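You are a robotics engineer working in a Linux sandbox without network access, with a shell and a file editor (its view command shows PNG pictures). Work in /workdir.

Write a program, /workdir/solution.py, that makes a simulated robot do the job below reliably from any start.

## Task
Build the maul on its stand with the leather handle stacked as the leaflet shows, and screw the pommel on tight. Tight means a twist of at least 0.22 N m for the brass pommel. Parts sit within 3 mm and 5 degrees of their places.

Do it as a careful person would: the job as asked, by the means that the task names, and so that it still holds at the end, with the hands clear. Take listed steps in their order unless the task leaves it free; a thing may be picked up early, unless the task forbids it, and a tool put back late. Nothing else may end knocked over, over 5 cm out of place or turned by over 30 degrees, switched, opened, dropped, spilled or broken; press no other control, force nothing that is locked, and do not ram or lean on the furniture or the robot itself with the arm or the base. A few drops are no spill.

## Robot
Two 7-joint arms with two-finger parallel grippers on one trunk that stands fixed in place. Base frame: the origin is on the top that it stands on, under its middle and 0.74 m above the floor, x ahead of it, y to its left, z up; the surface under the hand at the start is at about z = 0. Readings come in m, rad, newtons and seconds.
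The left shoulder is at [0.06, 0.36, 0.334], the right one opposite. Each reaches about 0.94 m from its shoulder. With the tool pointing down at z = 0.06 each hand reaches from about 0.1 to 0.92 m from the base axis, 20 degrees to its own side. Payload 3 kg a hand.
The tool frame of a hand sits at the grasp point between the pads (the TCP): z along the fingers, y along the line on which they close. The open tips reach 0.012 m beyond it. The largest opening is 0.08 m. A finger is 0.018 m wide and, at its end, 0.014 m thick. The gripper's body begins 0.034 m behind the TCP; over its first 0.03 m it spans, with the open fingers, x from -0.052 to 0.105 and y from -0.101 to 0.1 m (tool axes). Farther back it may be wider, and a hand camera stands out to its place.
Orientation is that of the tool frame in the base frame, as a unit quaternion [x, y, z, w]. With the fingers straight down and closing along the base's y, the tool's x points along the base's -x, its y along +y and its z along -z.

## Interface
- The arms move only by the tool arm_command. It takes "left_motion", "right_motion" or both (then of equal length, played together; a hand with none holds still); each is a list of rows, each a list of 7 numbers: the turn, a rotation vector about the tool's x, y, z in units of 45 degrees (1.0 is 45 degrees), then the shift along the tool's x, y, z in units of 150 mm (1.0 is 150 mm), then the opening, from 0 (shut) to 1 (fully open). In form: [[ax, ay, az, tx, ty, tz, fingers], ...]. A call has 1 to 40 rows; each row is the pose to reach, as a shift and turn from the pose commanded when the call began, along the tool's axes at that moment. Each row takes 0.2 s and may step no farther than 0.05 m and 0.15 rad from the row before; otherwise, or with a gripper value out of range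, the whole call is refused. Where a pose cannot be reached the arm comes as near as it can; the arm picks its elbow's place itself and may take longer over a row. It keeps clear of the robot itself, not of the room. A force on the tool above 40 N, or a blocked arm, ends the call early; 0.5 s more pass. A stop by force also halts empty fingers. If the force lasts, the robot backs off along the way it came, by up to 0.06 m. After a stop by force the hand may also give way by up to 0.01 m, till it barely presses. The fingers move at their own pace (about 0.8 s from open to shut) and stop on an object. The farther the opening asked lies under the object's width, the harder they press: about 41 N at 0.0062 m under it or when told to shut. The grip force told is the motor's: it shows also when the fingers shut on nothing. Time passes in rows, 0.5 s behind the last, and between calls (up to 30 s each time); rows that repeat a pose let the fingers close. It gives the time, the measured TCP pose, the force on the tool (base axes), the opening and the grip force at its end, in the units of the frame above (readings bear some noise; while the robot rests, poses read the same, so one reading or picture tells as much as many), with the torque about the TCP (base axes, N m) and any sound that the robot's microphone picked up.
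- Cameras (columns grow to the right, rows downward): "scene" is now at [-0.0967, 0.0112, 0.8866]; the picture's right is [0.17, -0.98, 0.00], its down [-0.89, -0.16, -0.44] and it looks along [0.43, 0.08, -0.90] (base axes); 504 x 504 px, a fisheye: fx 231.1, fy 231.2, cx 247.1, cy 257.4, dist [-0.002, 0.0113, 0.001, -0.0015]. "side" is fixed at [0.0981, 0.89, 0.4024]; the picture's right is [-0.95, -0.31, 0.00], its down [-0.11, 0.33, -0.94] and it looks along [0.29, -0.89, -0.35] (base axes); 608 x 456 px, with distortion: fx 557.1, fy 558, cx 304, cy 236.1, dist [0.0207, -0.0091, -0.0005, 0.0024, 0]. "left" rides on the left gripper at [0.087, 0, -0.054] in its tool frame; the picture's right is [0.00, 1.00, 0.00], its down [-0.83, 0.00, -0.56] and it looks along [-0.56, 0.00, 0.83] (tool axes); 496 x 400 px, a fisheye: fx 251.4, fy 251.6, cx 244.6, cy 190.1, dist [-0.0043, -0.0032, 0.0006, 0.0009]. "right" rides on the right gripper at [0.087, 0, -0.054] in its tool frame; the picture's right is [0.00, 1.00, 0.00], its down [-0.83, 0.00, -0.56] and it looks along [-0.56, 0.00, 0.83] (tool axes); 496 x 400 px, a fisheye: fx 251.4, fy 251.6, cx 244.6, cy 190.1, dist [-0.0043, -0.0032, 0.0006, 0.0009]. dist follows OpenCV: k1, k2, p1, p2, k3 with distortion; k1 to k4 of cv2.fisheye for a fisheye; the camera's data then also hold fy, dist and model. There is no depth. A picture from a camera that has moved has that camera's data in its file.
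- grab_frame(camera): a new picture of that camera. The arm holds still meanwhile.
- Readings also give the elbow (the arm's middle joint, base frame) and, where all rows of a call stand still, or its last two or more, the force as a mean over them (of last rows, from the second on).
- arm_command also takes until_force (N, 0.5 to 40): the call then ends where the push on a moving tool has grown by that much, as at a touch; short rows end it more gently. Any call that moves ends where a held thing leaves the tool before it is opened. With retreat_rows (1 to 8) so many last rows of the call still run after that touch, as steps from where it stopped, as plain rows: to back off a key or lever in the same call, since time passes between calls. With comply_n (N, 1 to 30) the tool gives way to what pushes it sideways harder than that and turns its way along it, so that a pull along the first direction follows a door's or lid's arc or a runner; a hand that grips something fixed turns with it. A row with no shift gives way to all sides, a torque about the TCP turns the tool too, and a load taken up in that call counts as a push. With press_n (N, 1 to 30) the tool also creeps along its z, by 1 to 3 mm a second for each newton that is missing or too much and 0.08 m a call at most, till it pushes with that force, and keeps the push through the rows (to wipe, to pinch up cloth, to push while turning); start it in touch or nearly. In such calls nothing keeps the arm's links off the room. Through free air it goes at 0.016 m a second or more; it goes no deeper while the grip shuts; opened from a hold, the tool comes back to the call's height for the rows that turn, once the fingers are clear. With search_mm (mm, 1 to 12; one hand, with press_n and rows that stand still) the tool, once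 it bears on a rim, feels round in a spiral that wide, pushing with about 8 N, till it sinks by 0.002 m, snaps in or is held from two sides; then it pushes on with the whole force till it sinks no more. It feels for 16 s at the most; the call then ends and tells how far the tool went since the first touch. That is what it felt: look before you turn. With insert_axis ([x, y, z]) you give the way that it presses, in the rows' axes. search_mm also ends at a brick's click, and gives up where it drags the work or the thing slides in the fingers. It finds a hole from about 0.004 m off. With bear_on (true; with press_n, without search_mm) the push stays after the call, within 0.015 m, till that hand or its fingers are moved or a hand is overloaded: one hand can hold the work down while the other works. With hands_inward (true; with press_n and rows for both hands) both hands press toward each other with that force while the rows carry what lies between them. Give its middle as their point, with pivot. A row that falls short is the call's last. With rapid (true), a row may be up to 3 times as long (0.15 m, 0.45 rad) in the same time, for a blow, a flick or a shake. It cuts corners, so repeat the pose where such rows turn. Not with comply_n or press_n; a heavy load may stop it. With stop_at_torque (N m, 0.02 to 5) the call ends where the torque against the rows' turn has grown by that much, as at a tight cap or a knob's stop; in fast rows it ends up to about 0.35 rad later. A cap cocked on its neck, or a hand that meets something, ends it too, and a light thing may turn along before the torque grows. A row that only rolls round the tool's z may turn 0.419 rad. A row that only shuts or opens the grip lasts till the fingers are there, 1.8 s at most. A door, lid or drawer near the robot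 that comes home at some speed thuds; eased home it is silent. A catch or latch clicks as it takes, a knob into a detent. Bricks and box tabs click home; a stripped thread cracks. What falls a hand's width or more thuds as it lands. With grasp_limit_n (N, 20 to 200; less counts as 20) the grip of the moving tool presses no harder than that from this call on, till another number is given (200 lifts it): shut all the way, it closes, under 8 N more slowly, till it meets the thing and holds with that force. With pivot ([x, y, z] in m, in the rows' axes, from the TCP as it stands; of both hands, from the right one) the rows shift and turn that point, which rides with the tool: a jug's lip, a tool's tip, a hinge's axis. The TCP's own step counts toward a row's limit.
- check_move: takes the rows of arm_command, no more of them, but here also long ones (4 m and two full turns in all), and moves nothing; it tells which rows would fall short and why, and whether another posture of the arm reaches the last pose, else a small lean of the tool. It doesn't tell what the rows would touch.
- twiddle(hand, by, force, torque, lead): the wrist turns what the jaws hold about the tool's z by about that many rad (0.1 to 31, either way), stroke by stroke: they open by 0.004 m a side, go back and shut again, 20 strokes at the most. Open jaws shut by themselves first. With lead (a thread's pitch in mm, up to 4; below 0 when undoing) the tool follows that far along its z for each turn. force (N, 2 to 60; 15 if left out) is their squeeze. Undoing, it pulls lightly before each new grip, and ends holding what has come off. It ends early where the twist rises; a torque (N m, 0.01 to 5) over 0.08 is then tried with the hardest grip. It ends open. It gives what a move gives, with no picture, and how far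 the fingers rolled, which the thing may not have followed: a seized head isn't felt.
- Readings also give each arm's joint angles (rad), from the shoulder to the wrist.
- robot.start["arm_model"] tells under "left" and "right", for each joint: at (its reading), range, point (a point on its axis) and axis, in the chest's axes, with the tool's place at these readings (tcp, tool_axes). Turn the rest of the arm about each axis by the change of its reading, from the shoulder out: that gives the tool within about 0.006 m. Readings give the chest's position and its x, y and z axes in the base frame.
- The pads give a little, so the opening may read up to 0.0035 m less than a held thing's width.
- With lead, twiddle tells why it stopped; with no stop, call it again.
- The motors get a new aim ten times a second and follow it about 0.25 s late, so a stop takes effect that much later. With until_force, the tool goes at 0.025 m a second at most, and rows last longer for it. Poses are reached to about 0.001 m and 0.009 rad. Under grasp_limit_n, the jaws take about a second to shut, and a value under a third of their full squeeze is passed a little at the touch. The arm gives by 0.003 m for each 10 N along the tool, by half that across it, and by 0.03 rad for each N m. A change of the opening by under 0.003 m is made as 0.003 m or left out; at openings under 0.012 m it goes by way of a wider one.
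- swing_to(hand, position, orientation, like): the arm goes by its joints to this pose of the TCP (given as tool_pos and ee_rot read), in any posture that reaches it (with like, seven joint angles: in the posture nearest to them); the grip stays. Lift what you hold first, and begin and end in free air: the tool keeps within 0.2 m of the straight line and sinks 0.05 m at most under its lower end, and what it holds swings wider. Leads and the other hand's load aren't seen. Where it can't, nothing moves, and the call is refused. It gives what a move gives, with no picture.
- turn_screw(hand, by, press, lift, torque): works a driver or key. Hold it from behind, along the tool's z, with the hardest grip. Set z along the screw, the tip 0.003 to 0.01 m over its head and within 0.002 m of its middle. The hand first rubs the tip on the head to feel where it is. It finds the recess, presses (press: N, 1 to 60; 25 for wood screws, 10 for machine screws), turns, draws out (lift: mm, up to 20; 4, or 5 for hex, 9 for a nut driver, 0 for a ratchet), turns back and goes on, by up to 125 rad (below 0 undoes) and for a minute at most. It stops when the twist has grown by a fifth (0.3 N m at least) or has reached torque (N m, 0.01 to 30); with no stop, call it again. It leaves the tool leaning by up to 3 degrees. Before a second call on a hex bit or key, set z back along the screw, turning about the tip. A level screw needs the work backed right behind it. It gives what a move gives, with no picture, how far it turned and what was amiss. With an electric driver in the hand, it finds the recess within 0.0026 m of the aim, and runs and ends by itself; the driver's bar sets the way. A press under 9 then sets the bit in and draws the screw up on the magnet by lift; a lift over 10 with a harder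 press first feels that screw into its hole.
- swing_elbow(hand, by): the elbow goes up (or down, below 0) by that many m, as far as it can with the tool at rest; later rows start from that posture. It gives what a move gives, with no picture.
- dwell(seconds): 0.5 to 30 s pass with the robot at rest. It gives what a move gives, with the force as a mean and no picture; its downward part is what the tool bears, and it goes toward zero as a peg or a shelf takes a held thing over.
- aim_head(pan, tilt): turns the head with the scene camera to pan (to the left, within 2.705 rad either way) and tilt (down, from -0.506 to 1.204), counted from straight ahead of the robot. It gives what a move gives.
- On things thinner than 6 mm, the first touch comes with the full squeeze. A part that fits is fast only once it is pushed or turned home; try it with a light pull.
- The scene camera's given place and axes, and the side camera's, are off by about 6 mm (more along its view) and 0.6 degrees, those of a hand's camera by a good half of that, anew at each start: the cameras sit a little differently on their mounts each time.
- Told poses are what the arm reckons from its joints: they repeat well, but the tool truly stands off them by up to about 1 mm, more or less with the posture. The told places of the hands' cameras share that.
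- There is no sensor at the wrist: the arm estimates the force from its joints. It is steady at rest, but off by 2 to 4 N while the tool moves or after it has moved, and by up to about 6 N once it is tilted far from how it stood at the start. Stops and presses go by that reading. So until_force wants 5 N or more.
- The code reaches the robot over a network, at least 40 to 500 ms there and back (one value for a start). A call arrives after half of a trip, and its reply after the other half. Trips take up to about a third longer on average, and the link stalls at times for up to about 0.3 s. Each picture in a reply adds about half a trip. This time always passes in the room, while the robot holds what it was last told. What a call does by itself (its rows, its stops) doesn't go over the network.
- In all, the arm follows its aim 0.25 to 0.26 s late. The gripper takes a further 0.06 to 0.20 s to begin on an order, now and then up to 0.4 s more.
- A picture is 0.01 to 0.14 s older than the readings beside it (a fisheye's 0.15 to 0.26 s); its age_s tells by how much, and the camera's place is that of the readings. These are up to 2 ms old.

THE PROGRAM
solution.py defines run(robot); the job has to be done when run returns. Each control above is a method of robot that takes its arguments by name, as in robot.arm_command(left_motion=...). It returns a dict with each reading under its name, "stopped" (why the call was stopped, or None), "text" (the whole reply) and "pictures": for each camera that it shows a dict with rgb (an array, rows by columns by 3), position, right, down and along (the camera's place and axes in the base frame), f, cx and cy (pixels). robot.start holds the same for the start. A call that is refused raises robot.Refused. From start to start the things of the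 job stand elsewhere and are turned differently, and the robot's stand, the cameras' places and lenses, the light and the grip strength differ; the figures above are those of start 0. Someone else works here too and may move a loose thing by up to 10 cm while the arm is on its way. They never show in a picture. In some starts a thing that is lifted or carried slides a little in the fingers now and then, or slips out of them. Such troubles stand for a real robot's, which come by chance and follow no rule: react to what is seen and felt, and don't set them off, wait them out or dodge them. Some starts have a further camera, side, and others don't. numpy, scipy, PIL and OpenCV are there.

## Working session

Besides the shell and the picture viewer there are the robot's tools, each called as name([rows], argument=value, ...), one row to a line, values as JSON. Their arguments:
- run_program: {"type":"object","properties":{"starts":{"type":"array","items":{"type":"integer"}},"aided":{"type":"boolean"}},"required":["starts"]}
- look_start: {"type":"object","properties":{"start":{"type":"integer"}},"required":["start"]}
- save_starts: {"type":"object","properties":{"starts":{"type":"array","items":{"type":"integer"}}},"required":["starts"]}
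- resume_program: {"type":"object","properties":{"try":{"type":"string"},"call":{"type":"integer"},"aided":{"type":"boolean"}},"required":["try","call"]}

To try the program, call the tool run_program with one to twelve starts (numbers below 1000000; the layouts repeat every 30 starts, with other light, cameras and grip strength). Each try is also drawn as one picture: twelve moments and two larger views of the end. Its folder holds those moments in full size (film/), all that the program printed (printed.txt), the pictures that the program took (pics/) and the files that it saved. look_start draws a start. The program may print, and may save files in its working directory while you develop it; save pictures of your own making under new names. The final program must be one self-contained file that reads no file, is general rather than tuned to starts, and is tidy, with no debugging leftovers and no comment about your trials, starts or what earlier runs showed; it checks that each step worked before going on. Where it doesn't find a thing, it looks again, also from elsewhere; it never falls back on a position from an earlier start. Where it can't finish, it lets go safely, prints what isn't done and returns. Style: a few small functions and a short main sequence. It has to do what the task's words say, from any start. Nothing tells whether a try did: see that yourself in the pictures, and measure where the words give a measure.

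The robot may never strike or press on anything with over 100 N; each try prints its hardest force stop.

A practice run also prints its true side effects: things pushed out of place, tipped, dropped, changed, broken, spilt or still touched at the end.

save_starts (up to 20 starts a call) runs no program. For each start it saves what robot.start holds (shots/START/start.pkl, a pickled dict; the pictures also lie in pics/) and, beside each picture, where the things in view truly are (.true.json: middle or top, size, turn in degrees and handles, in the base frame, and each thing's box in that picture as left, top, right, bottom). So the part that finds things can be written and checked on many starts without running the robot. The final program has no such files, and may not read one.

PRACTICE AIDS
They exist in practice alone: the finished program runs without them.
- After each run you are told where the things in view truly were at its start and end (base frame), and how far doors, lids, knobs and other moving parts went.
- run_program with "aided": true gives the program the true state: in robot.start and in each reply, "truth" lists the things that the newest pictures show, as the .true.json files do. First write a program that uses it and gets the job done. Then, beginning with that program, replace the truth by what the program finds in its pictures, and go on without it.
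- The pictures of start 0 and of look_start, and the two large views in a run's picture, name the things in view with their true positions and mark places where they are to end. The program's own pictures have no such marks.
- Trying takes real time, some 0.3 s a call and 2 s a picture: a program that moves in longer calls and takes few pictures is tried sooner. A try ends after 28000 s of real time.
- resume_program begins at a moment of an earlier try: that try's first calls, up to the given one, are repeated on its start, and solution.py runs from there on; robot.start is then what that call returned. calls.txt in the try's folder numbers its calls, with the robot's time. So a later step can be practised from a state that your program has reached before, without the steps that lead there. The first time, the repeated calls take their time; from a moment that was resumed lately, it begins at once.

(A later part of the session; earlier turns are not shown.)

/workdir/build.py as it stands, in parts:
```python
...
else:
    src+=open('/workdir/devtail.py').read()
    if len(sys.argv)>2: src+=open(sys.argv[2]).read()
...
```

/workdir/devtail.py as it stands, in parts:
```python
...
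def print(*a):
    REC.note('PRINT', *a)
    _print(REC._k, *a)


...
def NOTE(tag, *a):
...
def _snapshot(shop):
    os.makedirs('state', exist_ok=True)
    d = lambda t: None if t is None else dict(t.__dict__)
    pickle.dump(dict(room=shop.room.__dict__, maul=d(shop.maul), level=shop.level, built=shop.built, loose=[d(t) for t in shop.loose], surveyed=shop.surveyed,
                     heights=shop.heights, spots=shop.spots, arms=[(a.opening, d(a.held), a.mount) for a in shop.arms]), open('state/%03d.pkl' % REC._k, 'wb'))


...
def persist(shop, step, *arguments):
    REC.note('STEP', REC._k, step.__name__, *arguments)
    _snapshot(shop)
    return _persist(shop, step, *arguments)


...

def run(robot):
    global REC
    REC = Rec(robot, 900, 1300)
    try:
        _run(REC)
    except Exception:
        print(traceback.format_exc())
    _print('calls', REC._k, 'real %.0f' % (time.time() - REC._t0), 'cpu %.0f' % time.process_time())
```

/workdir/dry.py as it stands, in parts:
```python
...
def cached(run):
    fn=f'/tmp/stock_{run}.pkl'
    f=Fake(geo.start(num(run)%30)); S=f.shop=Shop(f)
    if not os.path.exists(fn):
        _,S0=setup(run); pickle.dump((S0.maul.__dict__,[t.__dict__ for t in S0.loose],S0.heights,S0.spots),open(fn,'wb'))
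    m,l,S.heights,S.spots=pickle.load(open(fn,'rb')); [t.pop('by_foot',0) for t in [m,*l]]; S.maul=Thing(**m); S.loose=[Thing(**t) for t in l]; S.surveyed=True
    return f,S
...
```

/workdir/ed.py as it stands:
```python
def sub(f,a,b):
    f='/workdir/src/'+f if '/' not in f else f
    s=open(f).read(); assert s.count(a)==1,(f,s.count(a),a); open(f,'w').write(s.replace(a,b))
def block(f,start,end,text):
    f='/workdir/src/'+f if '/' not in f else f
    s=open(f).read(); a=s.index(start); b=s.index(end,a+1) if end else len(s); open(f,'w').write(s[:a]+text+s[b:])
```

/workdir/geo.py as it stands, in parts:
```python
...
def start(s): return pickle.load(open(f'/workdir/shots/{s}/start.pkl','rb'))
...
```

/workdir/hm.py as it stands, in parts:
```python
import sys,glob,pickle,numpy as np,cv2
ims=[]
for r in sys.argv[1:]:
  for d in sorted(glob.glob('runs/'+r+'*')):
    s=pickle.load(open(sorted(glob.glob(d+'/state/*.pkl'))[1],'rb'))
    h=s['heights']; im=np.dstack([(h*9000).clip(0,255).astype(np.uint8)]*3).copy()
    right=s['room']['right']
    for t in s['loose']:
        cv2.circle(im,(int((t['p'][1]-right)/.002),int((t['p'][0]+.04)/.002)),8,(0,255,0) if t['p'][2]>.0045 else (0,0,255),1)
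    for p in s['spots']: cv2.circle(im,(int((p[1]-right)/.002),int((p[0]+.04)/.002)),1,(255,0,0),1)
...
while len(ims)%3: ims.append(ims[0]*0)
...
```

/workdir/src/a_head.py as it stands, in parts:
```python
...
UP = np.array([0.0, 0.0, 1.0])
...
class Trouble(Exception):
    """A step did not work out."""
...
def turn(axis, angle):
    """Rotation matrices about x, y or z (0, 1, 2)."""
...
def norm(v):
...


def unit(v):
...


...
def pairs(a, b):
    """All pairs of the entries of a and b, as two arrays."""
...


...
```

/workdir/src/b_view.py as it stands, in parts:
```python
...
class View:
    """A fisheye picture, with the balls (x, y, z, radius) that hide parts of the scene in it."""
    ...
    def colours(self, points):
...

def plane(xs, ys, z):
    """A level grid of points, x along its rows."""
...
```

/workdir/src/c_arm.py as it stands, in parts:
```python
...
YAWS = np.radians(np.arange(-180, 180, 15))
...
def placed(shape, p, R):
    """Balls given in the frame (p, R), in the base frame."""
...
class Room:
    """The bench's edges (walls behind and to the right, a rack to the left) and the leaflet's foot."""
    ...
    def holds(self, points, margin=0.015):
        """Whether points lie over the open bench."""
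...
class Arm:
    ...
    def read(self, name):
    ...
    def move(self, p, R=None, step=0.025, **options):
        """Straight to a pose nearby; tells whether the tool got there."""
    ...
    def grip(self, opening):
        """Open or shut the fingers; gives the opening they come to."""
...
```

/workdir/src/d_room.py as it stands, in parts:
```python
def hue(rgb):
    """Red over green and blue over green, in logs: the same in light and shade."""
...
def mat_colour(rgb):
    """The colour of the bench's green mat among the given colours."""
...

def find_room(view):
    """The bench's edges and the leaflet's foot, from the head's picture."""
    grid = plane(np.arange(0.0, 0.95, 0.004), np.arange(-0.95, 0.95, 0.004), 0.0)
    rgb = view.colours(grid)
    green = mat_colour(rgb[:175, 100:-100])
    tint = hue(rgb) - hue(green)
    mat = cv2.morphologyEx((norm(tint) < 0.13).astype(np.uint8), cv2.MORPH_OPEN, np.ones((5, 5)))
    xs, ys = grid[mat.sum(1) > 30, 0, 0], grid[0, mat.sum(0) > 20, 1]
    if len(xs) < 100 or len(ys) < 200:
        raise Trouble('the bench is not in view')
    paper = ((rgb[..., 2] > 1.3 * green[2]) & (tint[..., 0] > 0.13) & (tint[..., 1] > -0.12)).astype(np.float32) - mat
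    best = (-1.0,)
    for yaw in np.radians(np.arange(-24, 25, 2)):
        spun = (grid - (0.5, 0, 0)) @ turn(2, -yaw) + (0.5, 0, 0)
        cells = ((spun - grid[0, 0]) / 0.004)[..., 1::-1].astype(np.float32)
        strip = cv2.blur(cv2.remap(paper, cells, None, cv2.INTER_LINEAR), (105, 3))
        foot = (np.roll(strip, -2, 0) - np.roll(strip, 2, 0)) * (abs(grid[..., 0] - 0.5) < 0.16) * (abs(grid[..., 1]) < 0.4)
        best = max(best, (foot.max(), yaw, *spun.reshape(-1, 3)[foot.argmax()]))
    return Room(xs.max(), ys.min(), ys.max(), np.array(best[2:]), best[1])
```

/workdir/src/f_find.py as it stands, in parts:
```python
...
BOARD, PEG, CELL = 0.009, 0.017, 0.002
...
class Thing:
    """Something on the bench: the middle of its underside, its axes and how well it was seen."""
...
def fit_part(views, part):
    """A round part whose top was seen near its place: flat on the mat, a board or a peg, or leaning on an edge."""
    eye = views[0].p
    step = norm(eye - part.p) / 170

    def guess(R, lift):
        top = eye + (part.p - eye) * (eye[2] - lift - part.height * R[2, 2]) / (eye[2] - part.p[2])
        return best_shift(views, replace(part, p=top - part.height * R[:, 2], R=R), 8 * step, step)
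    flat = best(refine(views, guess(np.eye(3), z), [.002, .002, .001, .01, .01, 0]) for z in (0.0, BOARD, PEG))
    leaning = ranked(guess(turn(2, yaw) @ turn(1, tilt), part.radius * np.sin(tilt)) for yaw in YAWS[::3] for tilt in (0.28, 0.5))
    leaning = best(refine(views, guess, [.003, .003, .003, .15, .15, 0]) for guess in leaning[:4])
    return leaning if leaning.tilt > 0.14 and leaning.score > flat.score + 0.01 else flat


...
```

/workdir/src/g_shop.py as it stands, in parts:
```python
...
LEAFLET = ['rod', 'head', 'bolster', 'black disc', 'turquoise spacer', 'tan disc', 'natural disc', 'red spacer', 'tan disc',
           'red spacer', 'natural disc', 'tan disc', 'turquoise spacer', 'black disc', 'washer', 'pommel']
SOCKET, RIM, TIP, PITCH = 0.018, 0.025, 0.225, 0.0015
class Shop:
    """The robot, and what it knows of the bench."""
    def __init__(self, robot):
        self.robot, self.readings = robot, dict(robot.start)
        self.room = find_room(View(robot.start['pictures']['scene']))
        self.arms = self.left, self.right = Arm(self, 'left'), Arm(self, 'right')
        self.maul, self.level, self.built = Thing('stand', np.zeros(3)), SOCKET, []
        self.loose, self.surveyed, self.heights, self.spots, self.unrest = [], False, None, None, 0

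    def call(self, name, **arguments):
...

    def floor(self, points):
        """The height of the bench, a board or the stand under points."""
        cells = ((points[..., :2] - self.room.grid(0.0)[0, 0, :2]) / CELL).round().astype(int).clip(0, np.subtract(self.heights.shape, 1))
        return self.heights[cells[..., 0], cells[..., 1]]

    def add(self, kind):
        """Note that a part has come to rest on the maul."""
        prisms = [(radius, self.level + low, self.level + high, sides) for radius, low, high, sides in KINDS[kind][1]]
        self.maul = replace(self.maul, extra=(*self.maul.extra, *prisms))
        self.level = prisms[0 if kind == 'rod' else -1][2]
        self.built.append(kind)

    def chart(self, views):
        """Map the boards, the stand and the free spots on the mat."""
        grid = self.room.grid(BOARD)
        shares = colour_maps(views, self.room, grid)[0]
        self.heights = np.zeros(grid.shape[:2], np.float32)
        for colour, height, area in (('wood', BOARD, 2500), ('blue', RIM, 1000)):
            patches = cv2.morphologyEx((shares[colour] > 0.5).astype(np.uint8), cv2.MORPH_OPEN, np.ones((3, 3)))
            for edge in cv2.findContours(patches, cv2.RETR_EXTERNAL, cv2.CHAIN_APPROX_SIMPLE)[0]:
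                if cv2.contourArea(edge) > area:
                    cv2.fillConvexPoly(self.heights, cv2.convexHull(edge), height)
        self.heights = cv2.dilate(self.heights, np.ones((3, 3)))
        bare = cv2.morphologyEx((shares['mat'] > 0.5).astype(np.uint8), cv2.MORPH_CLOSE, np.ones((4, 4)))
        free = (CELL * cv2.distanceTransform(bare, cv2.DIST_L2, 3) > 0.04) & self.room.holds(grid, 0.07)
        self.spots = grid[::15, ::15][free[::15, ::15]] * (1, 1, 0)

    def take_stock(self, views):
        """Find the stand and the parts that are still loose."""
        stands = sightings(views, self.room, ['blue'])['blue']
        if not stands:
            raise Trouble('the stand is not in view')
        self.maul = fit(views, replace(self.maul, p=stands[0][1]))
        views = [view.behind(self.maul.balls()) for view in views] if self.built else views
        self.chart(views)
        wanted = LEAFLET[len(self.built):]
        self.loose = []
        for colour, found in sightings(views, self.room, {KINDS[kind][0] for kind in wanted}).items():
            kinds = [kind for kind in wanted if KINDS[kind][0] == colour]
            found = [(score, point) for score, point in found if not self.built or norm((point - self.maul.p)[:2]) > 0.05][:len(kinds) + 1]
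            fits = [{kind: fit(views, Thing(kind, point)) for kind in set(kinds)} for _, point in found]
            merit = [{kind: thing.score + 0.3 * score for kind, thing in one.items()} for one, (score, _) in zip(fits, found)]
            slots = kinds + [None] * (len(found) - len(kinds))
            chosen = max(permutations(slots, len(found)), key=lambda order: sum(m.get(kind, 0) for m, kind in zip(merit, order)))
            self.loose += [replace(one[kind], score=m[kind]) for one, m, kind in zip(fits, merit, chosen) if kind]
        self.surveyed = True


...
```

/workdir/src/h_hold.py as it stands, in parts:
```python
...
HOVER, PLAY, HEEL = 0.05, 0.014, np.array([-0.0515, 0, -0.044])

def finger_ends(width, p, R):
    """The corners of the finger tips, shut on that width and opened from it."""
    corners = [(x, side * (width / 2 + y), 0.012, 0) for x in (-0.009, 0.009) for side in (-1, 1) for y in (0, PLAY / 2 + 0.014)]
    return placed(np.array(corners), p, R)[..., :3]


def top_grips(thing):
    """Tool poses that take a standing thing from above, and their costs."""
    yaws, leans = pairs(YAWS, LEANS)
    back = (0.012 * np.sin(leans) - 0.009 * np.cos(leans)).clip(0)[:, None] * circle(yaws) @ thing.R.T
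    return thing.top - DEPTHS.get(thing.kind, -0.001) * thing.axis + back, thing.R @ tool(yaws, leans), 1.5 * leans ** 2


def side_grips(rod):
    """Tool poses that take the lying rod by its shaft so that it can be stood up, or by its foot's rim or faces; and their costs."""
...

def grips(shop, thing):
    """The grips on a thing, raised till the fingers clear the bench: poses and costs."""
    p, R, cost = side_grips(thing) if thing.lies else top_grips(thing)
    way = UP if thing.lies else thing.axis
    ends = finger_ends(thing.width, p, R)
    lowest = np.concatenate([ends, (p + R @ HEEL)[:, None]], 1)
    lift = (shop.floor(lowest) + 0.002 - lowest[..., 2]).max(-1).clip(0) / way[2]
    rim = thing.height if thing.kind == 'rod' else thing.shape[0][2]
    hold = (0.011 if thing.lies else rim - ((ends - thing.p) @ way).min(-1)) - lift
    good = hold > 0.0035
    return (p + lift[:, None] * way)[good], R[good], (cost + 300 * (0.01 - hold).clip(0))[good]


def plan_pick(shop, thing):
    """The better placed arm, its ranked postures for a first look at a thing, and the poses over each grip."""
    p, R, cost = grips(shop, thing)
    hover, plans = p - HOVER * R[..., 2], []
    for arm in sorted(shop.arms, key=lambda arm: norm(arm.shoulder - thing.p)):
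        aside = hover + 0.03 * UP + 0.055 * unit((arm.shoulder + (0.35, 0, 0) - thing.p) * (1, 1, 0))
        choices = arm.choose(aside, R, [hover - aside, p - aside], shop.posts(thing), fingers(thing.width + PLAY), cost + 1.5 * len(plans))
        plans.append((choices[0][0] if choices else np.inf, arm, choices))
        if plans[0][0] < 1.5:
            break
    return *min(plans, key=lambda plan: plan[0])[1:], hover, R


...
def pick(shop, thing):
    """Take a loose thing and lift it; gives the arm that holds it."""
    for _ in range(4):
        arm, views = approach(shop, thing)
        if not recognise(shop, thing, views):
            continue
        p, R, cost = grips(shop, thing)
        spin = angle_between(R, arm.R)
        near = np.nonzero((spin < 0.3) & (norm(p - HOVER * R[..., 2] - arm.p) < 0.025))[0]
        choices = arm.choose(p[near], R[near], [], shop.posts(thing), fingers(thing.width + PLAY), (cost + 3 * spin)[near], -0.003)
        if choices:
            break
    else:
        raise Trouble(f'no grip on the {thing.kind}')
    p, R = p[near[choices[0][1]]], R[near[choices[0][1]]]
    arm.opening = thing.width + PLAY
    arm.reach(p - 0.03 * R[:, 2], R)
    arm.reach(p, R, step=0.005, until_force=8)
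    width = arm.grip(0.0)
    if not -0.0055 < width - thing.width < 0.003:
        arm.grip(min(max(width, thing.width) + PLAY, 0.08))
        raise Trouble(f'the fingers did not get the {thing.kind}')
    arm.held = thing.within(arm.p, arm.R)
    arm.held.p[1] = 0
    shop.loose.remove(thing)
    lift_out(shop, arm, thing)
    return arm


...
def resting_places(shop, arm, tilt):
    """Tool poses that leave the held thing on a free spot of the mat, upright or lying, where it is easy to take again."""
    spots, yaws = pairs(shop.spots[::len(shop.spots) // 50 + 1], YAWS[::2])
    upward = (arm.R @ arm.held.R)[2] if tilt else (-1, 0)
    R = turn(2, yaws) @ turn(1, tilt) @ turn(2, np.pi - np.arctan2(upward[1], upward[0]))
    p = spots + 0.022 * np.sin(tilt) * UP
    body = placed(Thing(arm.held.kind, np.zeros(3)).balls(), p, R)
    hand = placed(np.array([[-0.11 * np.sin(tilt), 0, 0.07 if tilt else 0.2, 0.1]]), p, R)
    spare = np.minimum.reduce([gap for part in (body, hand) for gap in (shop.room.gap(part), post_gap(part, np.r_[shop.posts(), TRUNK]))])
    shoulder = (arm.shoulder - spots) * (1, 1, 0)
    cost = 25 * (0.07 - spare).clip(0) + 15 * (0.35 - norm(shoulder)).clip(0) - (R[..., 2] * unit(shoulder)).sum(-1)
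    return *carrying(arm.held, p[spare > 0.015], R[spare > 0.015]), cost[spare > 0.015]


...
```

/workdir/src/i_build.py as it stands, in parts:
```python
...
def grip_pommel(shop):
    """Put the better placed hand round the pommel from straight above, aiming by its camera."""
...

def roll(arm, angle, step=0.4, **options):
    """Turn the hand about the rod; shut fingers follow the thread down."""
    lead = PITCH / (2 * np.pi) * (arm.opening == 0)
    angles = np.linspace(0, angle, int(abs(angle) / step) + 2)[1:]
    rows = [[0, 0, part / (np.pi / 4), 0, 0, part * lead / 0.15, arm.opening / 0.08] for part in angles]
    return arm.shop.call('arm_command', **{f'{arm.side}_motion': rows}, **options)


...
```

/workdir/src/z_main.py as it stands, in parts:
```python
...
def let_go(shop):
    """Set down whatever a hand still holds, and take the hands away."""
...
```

View /workdir/v/m.png

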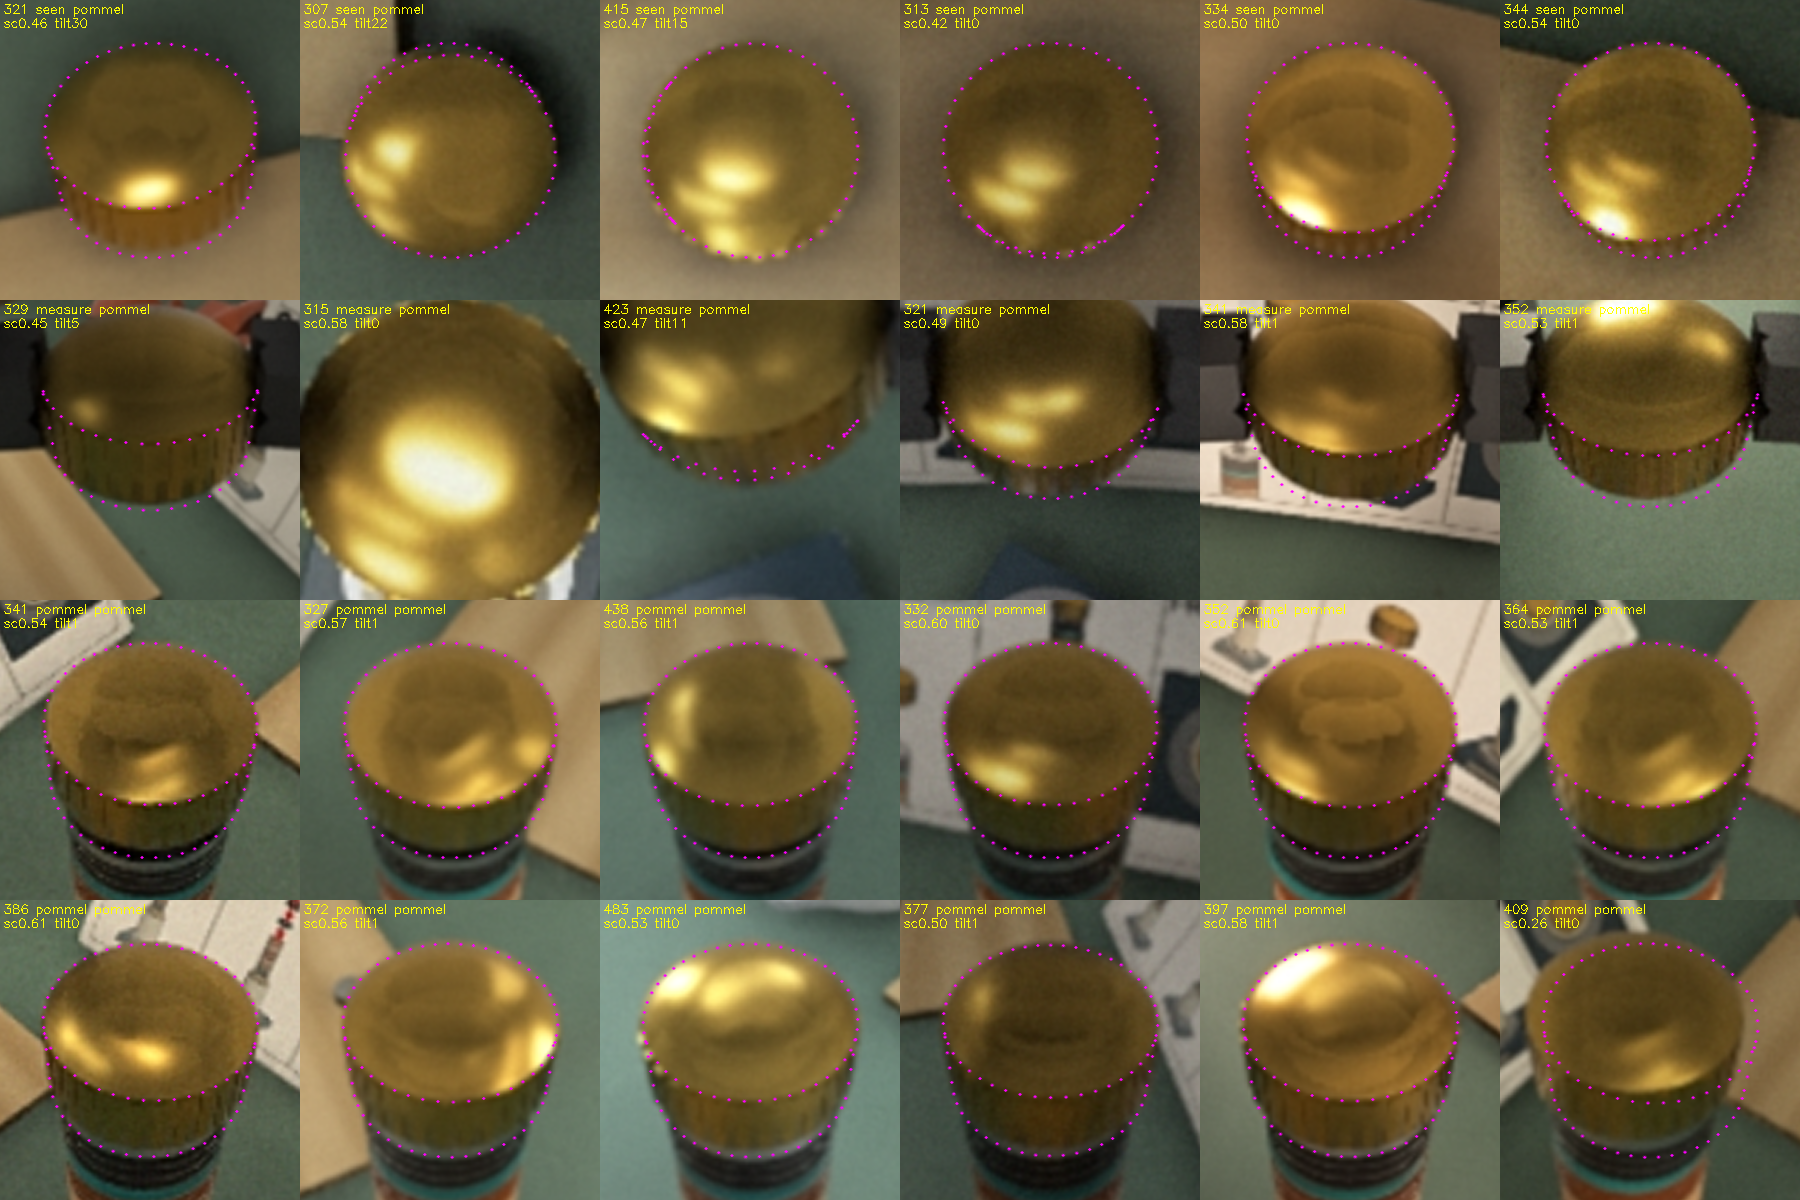

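```bash
cd /workdir && python - <<'E'
import glob,re,numpy as np
for f in sorted(glob.glob('runs/019*/log.txt')+glob.glob('runs/023*/log.txt')):
    for l in open(f):
        if 'NOTE' in l and l.split()[2]=='seen':
            th=re.findall(r'\[([a-z ]+) p\[(.*?)\] tilt([\d.]+) sc([\d.]+)(?: err\[(.*?)\])?\]',l)
            if len(th)<2 or th[0][0]=='rod': continue
            a,b=float(th[0][2]),float(th[1][2])
            if max(a,b)>5: print(f[5:-8],l.split()[1],th[0][0],'close',th[0][1],a,th[0][4],'| survey',b,th[1][4], '<<<' if abs(a-b)>7 else '')
E
```

```text
019_start1 105 bolster close 0.4408 0.317  0.0097 24.6 -1.1 -1.1 -0.7 | survey 24.5 -0.8 -0.4  1.4 
019_start1 122 black disc close  0.2168 -0.2417  0.0078 25.8 -0.4 -0.1 -0.1 | survey 28.7  0.2  0.7 -1.7 
019_start1 268 tan disc close 0.2903 0.5255 0.0074 23.4 -0.5 -0.8 -0.8 | survey 27.0  1.1 -1.   1.3 
019_start1 303 black disc close 0.4358 0.4267 0.0088 0.1 -0.8 -0.7  0.3 | survey 12.0 -0.9 -0.5  2.9 <<<
019_start16 166 tan disc close 0.209  0.4961 0.0081 21.1 -0.9  0.9 -2.6 | survey 19.3 1.8 0.8 0.9 
019_start16 286 natural disc close  0.3011 -0.3865  0.0091 24.3  34.8 -89.1  -8.5 | survey 23.9  36.3 -87.4  -7.2 
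019_start16 312 natural disc close  0.3363 -0.4778  0.0011 0.0 -0.3 -0.2 -1.  | survey 8.6 1.9 3.4 0.9 <<<
019_start2 235 tan disc close 0.4226 0.4494 0.0093 0.0 -0.6  0.6 -0.2 | survey 20.5  1.5  0.5 -0.1 <<<
019_start2 269 black disc close 0.2194 0.4954 0.0094 8.6  0.1  0.4 -0.2 | survey 0.1  2.5  1.4 -0.8 <<<
019_start21 145 natural disc close  0.4122 -0.1047  0.0091 0.1 -1.2 -0.4  0.  | survey 12.2 -2.1 -0.5  1.9 <<<
019_start21 218 natural disc close 0.2104 0.4993 0.0073 21.4 -0.3  0.6 -1.8 | survey 20.8  2.1 -0.9 -2.9 
019_start21 238 tan disc close  0.3927 -0.3908  0.0053 17.6 -0.6  0.6  0.1 | survey 20.7 -0.2  1.5  1.  
019_start21 273 black disc close  0.2152 -0.3441  0.0066 23.1 -1.9 -0.1 -0.  | survey 27.0 1.5 1.1 2.3 
019_start4 199 tan disc close  0.2092 -0.245   0.0025 18.5 -0.8  3.8  2.9 | survey 19.8 0.4 0.3 1.  
019_start4 236 natural disc close 0.4373 0.4341 0.01   33.1 -0.5  1.9 -1.  | survey 33.6 0.7 0.  0.8 
019_start5 188 head close 0.4493 0.4175 0.0076 15.5 -0.6 -1.4 -0.3 | survey 15.2  0.7 -3.2 -1.9 
019_start5 206 bolster close 0.3654 0.2348 0.0098 25.9 -1.3 -0.4 -0.8 | survey 25.0 -0.8 -1.5  0.6 
019_start5 263 tan disc close 0.2153 0.526  0.0087 26.8  1.4 -2.  -2.  | survey 25.1  1.7 -1.5 -3.5 
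023_start10 105 black disc close 0.2114 0.4802 0.0073 21.9 -0.2 -0.2 -1.8 | survey 24.9  1.5 -0.4 -1.2 
023_start10 248 tan disc close  0.1556 -0.2574 -0.0009 0.1 -0.6 -0.6  1.  | survey 10.5  0.9 -1.  -3.3 <<<
023_start10 321 pommel close  0.4419 -0.2689  0.008  29.5  | survey 28.5  
023_start14 53 head close 0.4406 0.4151 0.0103 17.6 -0.2  0.5 -2.7 | survey 17.8  1.1  0.7 -3.1 
023_start14 71 bolster close 0.3745 0.2776 0.0108 0.0 -0.5  0.4 -1.3 | survey 9.0 0.9 0.5 1.1 <<<
023_start14 144 natural disc close  0.3621 -0.169   0.0095 0.1 -0.1 -0.  -0.4 | survey 8.7 -0.5  1.2  1.6 <<<
023_start14 271 black disc close 0.3982 0.532  0.0085 0.1 -1.2 -1.   0.6 | survey 18.7  1.1 -0.5  2.  <<<
023_start14 307 pommel close  0.2218 -0.3888  0.006  21.6  | survey 19.0  
023_start17 207 tan disc close 0.2602 0.4377 0.0096 0.1 -0.2  0.3 -0.5 | survey 8.5  1.3 -1.4  1.7 <<<
023_start17 227 natural disc close  0.359  -0.1     0.0091 0.1 -0. -2.  0. | survey 17.9 -1.  -2.1  2.1 <<<
023_start17 298 red spacer close  0.2824 -0.33    0.016  28.8 -0.7 -0.1 -0.2 | survey 0.0  3.4 12.2 -1.2 <<<
023_start17 305 red spacer close  0.2804 -0.3329  0.0145 33.1 1.1 2.6 1.4 | survey 28.8 -0.7 -0.1 -0.2 
023_start17 323 natural disc close 0.2106 0.2836 0.0094 0.1 -0.6  0.4 -0.3 | survey 15.6  4.3 -0.9  3.4 <<<
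023_start17 415 pommel close  0.3518 -0.2067  0.0091 14.9  | survey 0.1  <<<
023_start19 74 bolster close 0.442  0.2112 0.0066 16.9  0.4 -0.2 -0.9 | survey 18.6  1.6 -0.4 -2.5 
023_start19 151 natural disc close 0.2089 0.3212 0.0083 27.0  0.8  0.8 -0.5 | survey 26.9  1.4  0.4 -1.  
023_start23 110 black disc close 0.2531 0.2573 0.0087 9.7 0.1 0.1 0.5 | survey 0.0  0.4 -0.4  0.  <<<
023_start23 148 tan disc close  0.2112 -0.2305  0.0063 22.4  1.  -0.6 -0.7 | survey 22.4  0.7  0.6 -0.4 
023_start23 259 tan disc close  0.2479 -0.4802  0.0088 33.3 0.3 0.5 0.2 | survey 33.0 0.9 1.3 0.1 
023_start24 105 bolster close 0.4528 0.3052 0.0084 16.4 -1.4 -1.2 -2.7 | survey 15.0 -0.  -0.4  0.1 
023_start24 306 black disc close  0.2079 -0.3813  0.0028 19.2 0.  0.1 2.6 | survey 20.2 0.8 1.6 2.7 
023_start24 344 pommel close  0.4227 -0.192   0.0086 0.1  | survey 9.5  <<<
023_start5 53 head close 0.4497 0.4178 0.0085 14.9 -0.7 -1.7 -1.3 | survey 14.5  0.7 -1.9 -1.5 
023_start5 70 bolster close 0.3653 0.2355 0.0117 26.5 -1.3 -1.  -2.7 | survey 26.1 -0.5 -1.2  0.3 
023_start5 182 tan disc close 0.2161 0.5248 0.0065 26.2 -38.5  63.6  -5.8 | survey 23.3 -37.5  63.4  -6.4 
023_start5 278 black disc close 0.2194 0.4712 0.0087 31.8 -0.3 -1.1 -0.7 | survey 31.1  1.4 -0.7  0.4 
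023_start8 126 black disc close  0.1315 -0.2509 -0.0008 0.1  0.5 -0.1  0.9 | survey 12.5  1.1  0.7 -1.8 <<<
023_start8 184 natural disc close  0.4433 -0.2101  0.0073 25.0  0.2 -0.8  0.4 | survey 29.2  1.8  0.7 -1.4 
023_start8 313 black disc close 0.2101 0.4228 0.0064 20.1 -0.   0.3 -0.9 | survey 21.0  1.   1.1 -2.8 
```

```bash
cd /workdir && python - <<'E'
import glob,re,numpy as np
for f in sorted(glob.glob('runs/023*/log.txt')):
    out=[]
    for l in open(f):
        if 'NOTE' in l and l.split()[2]=='prior':
            th=re.findall(r'\[([a-z ]+) p\[(.*?)\] tilt([\d.]+) sc([\d.]+)(?: err\[(.*?)\])?\]',l)
            if th[0][4]: e=np.array(th[0][4].split(),float); out.append('%s%.0f/%.0f'%(th[0][0][:2],np.hypot(*e[:2]),e[2]))
    print(f[5:-8],*out)
E
python st.py 019 | grep -v SEEN | head -70
```

```text
023_start10 ro0/-1 he1/-1 bo1/-2 bl1/-1 tu1/-0 ta1/-1 na0/-0 re1/0 ta0/0 re1/1 na0/1 ta1/1 tu0/2 bl1/1 wa0/-0
023_start14 ro2/-3 he1/-2 bo0/-1 bl1/0 tu1/-0 ta1/2 na0/-1 re1/-0 ta0/-0 re1/-1 na0/-1 ta1/-0 tu1/0 bl1/0 wa0/-1
023_start17 ro1/-2 he0/-1 bo1/-1 bl1/-0 tu1/-0 ta1/-0 na0/-0 re2/0 ta1/-1 re1/2 na1/-0 ta1/-0 tu0/-1 bl1/-1 wa1/-2
023_start19 ro0/0 he1/-0 bo1/0 bl2/0 tu1/0 ta0/1 na1/-0 re1/2 ta2/1 re1/1 na1/0 ta1/0 tu1/1 bl1/0 wa1/-0
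023_start23 ro0/-1 he1/-1 bo1/-1 bl1/1 tu0/1 ta0/0 na0/0 re1/1 ta0/0 re0/0 na0/-1 ta1/-0 tu1/1 bl1/0 wa1/-0
023_start24 ro1/-3 he1/-1 bo0/-3 bl1/-2 tu0/0 ta1/1 na1/-0 re0/2 ta1/-1 re0/1 na0/-0 ta1/1 tu0/1 bl0/4 wa0/2
023_start5 ro0/-2 he0/-2 bo2/-2 bl1/1 tu1/-0 ta1/1 na1/1 re1/2 ta1/0 re0/2 na1/-0 ta0/1 tu0/0 bl2/0 wa0/0
023_start8 ro1/-0 he1/-1 bo1/-1 bl1/1 tu1/-1 ta1/2 na1/-0 re1/1 ta0/1 re1/-0 na1/-1 ta0/0 tu2/0 bl0/-1 wa1/0
019_start0 11
019_start1 19
     42 rod rel3.2 z-9.4 t3.8 sc0.48/0.71 0
     221 tan rel1.9 z0.2 t0.7 sc0.55/0.62 1
     276 tan rel2.5 z1.3 t0.3 sc0.54/0.51 1
     293 tur rel0.7 z0.9 t0.2 sc0.41/0.56 1
019_start16 14
     120 bol rel2.0 z-0.9 t0.4 sc0.66/0.64 1
019_start2 18
     61 hea rel2.1 z-0.3 t0.4 sc0.72/0.65 1
     97 bla rel2.5 z1.6 t1.3 sc0.59/0.68 1
     115 tur rel2.4 z2.2 t0.1 sc0.49/0.64 1
     132 tan rel3.6 z1.7 t0.4 sc0.57/0.58 1
     151 nat rel2.5 z1.2 t0.6 sc0.54/0.57 1
     168 red rel3.0 z3.3 t9.0 sc0.58/0.61 1
     187 tan rel2.0 z0.9 t0.5 sc0.54/0.58 1
     206 red rel2.1 z1.5 t0.2 sc0.57/0.69 1
     242 tan rel2.9 z0.5 t0.8 sc0.56/0.57 1
019_start21 17
     152 nat rel2.5 z-0.3 t0.2 sc0.37/0.54 1
     245 tan rel2.0 z1.2 t0.9 sc0.59/0.60 1
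     319 pom relnan znan t2.6 sc0.55/0.52 2
019_start3 17
     93 bol rel5.2 z6.9 t10.5 sc0.39/0.65 1
     131 bla rel2.1 z0.8 t0.6 sc0.65/0.58 1
     165 tan rel2.4 z0.5 t1.4 sc0.61/0.59 1
     220 tan rel2.3 z0.6 t0.7 sc0.64/0.60 1
     330 bla rel2.3 z0.7 t1.0 sc0.57/0.56 1
019_start4 18
     59 hea rel3.2 z-0.9 t0.2 sc0.65/0.66 1
     100 bol rel2.5 z-1.2 t0.6 sc0.53/0.56 1
     117 bla rel2.5 z1.3 t1.6 sc0.60/0.71 1
     135 tur rel2.4 z0.2 t0.6 sc0.44/0.60 1
     171 nat rel1.8 z-0.1 t0.4 sc0.35/0.55 1
     206 tan rel1.8 z0.2 t4.2 sc0.40/0.70 1
     225 red rel2.2 z0.4 t1.4 sc0.60/0.66 1
     263 tan rel2.0 z1.1 t1.0 sc0.57/0.66 1
019_start5 10
     43 rod rel7.2 z-3.1 t3.3 sc0.54/0.73 7
     62 rod rel5.7 z-3.4 t0.6 sc0.55/0.75 7
     111 rod rel5.1 z-6.0 t3.8 sc0.58/0.74 7
     129 rod rel3.6 z-5.6 t0.7 sc0.53/0.74 7
     215 bol rel2.7 z-1.0 t0.3 sc0.56/0.60 1
     234 bla rel3.4 z3.4 t4.0 sc0.58/0.66 1
     252 tur rel2.0 z0.3 t1.4 sc0.52/0.57 1
```

```bash
cd /workdir && python - <<'E'
from ed import *
block('i_build.py','def roll(',None,'''def roll(arm, angle, **options):
    """Turn the hand about the rod till its last joint stands at that angle; shut fingers follow the thread down.

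    Gives how far it turned, and whether the twist stopped it."""
    lead, before = PITCH / (2 * np.pi) * (arm.opening == 0), arm.q[6]
    angle -= before * arm.sign[6]
    parts = np.linspace(0, angle, int(abs(angle) / 0.4) + 2)[1:]
    rows = [[0, 0, part / (np.pi / 4), 0, 0, part * lead / 0.15, arm.opening / 0.08] for part in parts]
    reply = arm.shop.call('arm_command', **{f'{arm.side}_motion': rows}, **options)
    return abs(arm.q[6] - before), 'torque' in (reply['stopped'] or '')


def tighten(shop):
    """Run the pommel down its thread, till it has stopped the hand three times with more than the twist asked for."""
    arm, stops = grip_pommel(shop), 0
    for _ in range(14):
        roll(arm, -2.2)
        if not 0.03 < arm.grip(0.0) < 0.039:
            raise Trouble('the fingers did not get the pommel')
        turned, stopped = roll(arm, 2.2, stop_at_torque=float(np.clip(0.012 * arm.read('grasp_force'), 0.27, 0.42)))
        NOTE('stroke', turned, stopped, arm.read('grasp_force'), arm.p)
        arm.grip(0.046)
        shop.screwed, stops = shop.screwed + turned, stops + stopped
        if stopped and shop.screwed < 10:
            raise Trouble('the pommel binds on its thread')
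        if stops == 3:
            return
    raise Trouble('the pommel does not come tight')
''')
sub('g_shop.py',"self.maul, self.level, self.built = Thing('stand', np.zeros(3)), SOCKET, []","self.maul, self.level, self.built, self.screwed = Thing('stand', np.zeros(3)), SOCKET, [], 0.0")
sub('g_shop.py',"self.loose, self.surveyed, self.heights, self.spots, self.unrest = [], False, None, None, 0","self.loose, self.surveyed, self.heights, self.bare, self.unrest = [], False, None, None, 0")
block('g_shop.py','    def floor(','    def add(','''    def cells(self, points):
        """Where points lie in the maps of the bench."""
        cells = ((points[..., :2] - self.room.grid(0.0)[0, 0, :2]) / CELL).round().astype(int).clip(0, np.subtract(self.heights.shape, 1))
        return cells[..., 0], cells[..., 1]

''')
sub('g_shop.py','"""Map the boards, the stand and the free spots on the mat."""','"""Map the heights of the boards and the stand, and how far the bare mat reaches round each place."""')
block('g_shop.py',"        free = (CELL","    def take_stock","        self.bare = CELL * cv2.distanceTransform(bare, cv2.DIST_L2, 3)\n\n")
sub('g_shop.py',"        self.room = find_room(View(robot.start['pictures']['scene']))\n","        self.room = find_room(robot)\n")
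block('h_hold.py','def finger_ends','def top_grips','''def finger_ends(width, p, R):
    """Points on the finger tips, shut on that width and opened from it."""
    across = width / 2 + np.linspace(0, PLAY / 2 + 0.014, 4)
    points = np.meshgrid(np.linspace(-0.009, 0.009, 5), np.r_[across, -across], (0.012, 0.006, 0.0), 0.0)
    return placed(np.reshape(points, (4, -1)).T, p, R)[..., :3]


''')
block('h_hold.py','def grips(','def plan_pick','''def lies_low(shop, thing):
    """Whether a thin part lies flat on the bench, so that the finger tips have to touch that."""
    return not thing.lies and thing.tilt < 0.1 and thing.top[2] - shop.heights[shop.cells(thing.p)] < 0.0065


def grips(shop, thing):
    """The grips on a thing, raised till the hand clears the bench: poses and costs."""
    p, R, cost = side_grips(thing) if thing.lies else top_grips(thing)
    way = UP if thing.lies else thing.axis
    gap, least = (0.0004, 0.0) if lies_low(shop, thing) else (0.002, 0.0035)
    ends = finger_ends(thing.width, p, R)
    lowest = np.concatenate([ends, (p + R @ HEEL)[:, None]], 1)
    lift = (shop.heights[shop.cells(lowest)] + gap - lowest[..., 2]).max(-1).clip(0) / way[2]
    rim = thing.height if thing.kind == 'rod' else thing.shape[0][2]
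    hold = (0.011 if thing.lies else rim - ((ends - thing.p) @ way).min(-1)) - lift
    good = hold > least
    return (p + lift[:, None] * way)[good], R[good], (cost + 300 * (0.01 - hold).clip(0))[good]


''')
sub('h_hold.py',"    width = arm.grip(0.0)\n","    if lies_low(shop, thing):\n        arm.move(p - 0.002 * UP, step=0.001, until_force=5)\n    width = arm.grip(0.0)\n")
sub('h_hold.py',"    spots, yaws = pairs(shop.spots[::len(shop.spots) // 50 + 1], YAWS[::2])\n","""    spots = shop.room.grid(0.0)[::15, ::15]
    spots = spots[(shop.bare[shop.cells(spots)] > 0.04) & shop.room.holds(spots, 0.07)]
    spots, yaws = pairs(spots[::len(spots) // 50 + 1], YAWS[::2])
""")
sub('h_hold.py',"""    cost = 25 * (0.07 - spare).clip(0) + 15 * (0.35 - norm(shoulder)).clip(0) - (R[..., 2] * unit(shoulder)).sum(-1)
""","""    cost = 25 * (0.07 - spare).clip(0) + 15 * (0.35 - norm(shoulder)).clip(0) - (R[..., 2] * unit(shoulder)).sum(-1)
    cost += 150 * (0.035 - shop.bare[shop.cells(body)].min(-1)).clip(0)
""")
sub('f_find.py',"leaning.tilt > 0.14 and","leaning.tilt > 0.0035 / part.radius and")
block('d_room.py','def find_room',None,'''def find_room(robot):
    """The bench's edges and the leaflet's foot, from the head's picture; the head is turned till it sees the bench."""
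    view, grid = View(robot.start['pictures']['scene']), plane(np.arange(0.0, 0.95, 0.004), np.arange(-0.95, 0.95, 0.004), 0.0)
    for pan in (0.0, 0.3, -0.3, 0.0):
        rgb = view.colours(grid)
        green = mat_colour(rgb[:175, 100:-100])
        tint = hue(rgb) - hue(green)
        mat = cv2.morphologyEx((norm(tint) < 0.13).astype(np.uint8), cv2.MORPH_OPEN, np.ones((5, 5)))
        xs, ys = grid[mat.sum(1) > 30, 0, 0], grid[0, mat.sum(0) > 20, 1]
        if len(xs) > 100 and len(ys) > 200:
            paper = (rgb[..., 2] > 1.3 * green[2]) & (tint[..., 0] > 0.13) & (tint[..., 1] > -0.12)
            return Room(xs.max(), ys.min(), ys.max(), *find_leaflet(grid, paper.astype(np.float32) - mat))
        robot.aim_head(pan=pan, tilt=1.1)
        view = View(robot.grab_frame(camera='scene')['pictures']['scene'])
    raise Trouble('the bench is not in view')


def find_leaflet(grid, paper):
    """The middle and the yaw of the straight edge where the mat gives way to paper."""
    best = (-1.0,)
    for yaw in np.radians(np.arange(-24, 25, 2)):
        spun = (grid - (0.5, 0, 0)) @ turn(2, -yaw) + (0.5, 0, 0)
        cells = ((spun - grid[0, 0]) / 0.004)[..., 1::-1].astype(np.float32)
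        strip = cv2.blur(cv2.remap(paper, cells, None, cv2.INTER_LINEAR), (105, 3))
        foot = (np.roll(strip, -2, 0) - np.roll(strip, 2, 0)) * (abs(grid[..., 0] - 0.5) < 0.16) * (abs(grid[..., 1]) < 0.4)
        best = max(best, (foot.max(), yaw, *spun.reshape(-1, 3)[foot.argmax()]))
    return np.array(best[2:]), best[1]
''')
block('z_main.py','def run(',None,'''def run(robot):
    steps, shop = [*LEAFLET, 'tightening the pommel'], None
    try:
        shop = Shop(robot)
        persist(shop, prepare)
        while steps:
            persist(shop, build_on, steps[0]) if steps[1:] else persist(shop, tighten)
            steps.pop(0)
        print('The maul is built and its pommel is tight.')
    except Trouble as trouble:
        print(f'{trouble}. Not done:', ', '.join(steps))
    try:
        if shop:
            let_go(shop)
    except Trouble as trouble:
        print(trouble)
''')
sub('/workdir/devtail.py',"spots=shop.spots","bare=shop.bare")
E
rm /tmp/stock_*; sed -i 's/S0.spots/S0.bare/; s/S.heights,S.spots/S.heights,S.bare/' dry.py; sed -i "s/for p in s\['spots'\].*/pass/" hm.py
(python dry.py 0 3 5 6 8 10 14 > /tmp/d1.txt 2>&1 & python dry.py 16 17 19 21 23 24 25 26 > /tmp/d2.txt 2>&1; wait); cat /tmp/d1.txt /tmp/d2.txt
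```

```text
0 rodL29 turL48 tanR47 swings 57 22s
3 rodL80 rodL0 blaR47 turL48 tanR48 natL48 wasR48 swings 55 25s
10 rodL87 rodL15 blaL61 turL48 tanR48 swings 57 22s
14 rodL14 blaR48 turL47 tanR54 pomR54 swings 52 22s
5 no free way for the left arm
rodL29 bolR39 turL48 tanR47 blaL70 swings 57 33s
6 rodL74 rodL0 blaL48 turL47 tanR48 natL62 blaR47 swings 59 32s
8 no free way for the left arm
no free way for the left arm
no free way for the left arm
rodL90 rodR119 rodR86 rodL14 blaR54 turL48 tanR47 blaL70 swings 72 54s
16 rodL120 rodL86 rodL14 blaL48 turL47 tanL70 natL29 tanR48 swings 71 28s
17 no free way for the left arm
no free way for the left arm
no free way for the left arm
no free way for the left arm
   !no IK [0.2783 0.4696 0.285 ]
rodL120 FAIL rod: the left arm cannot get there set_down turL47 natL48 pomL14 swings 57 55s
19 rodL29 natL69 blaR47 wasR47 swings 55 23s
21 rodL15 turL48 natL62 blaR70 swings 51 21s
23 rodL86 rodL15 blaR47 tanL29 tanL48 tanR70 turL47 wasR47 swings 61 25s
24 rodL150 rodR80 rodR15 turL47 blaR69 swings 67 25s
25 rodL30 turL48 tanR47 swings 59 28s
26 rodL86 rodR30 heaL48 blaL47 turL48 tanR48 blaR48 swings 54 24s
```

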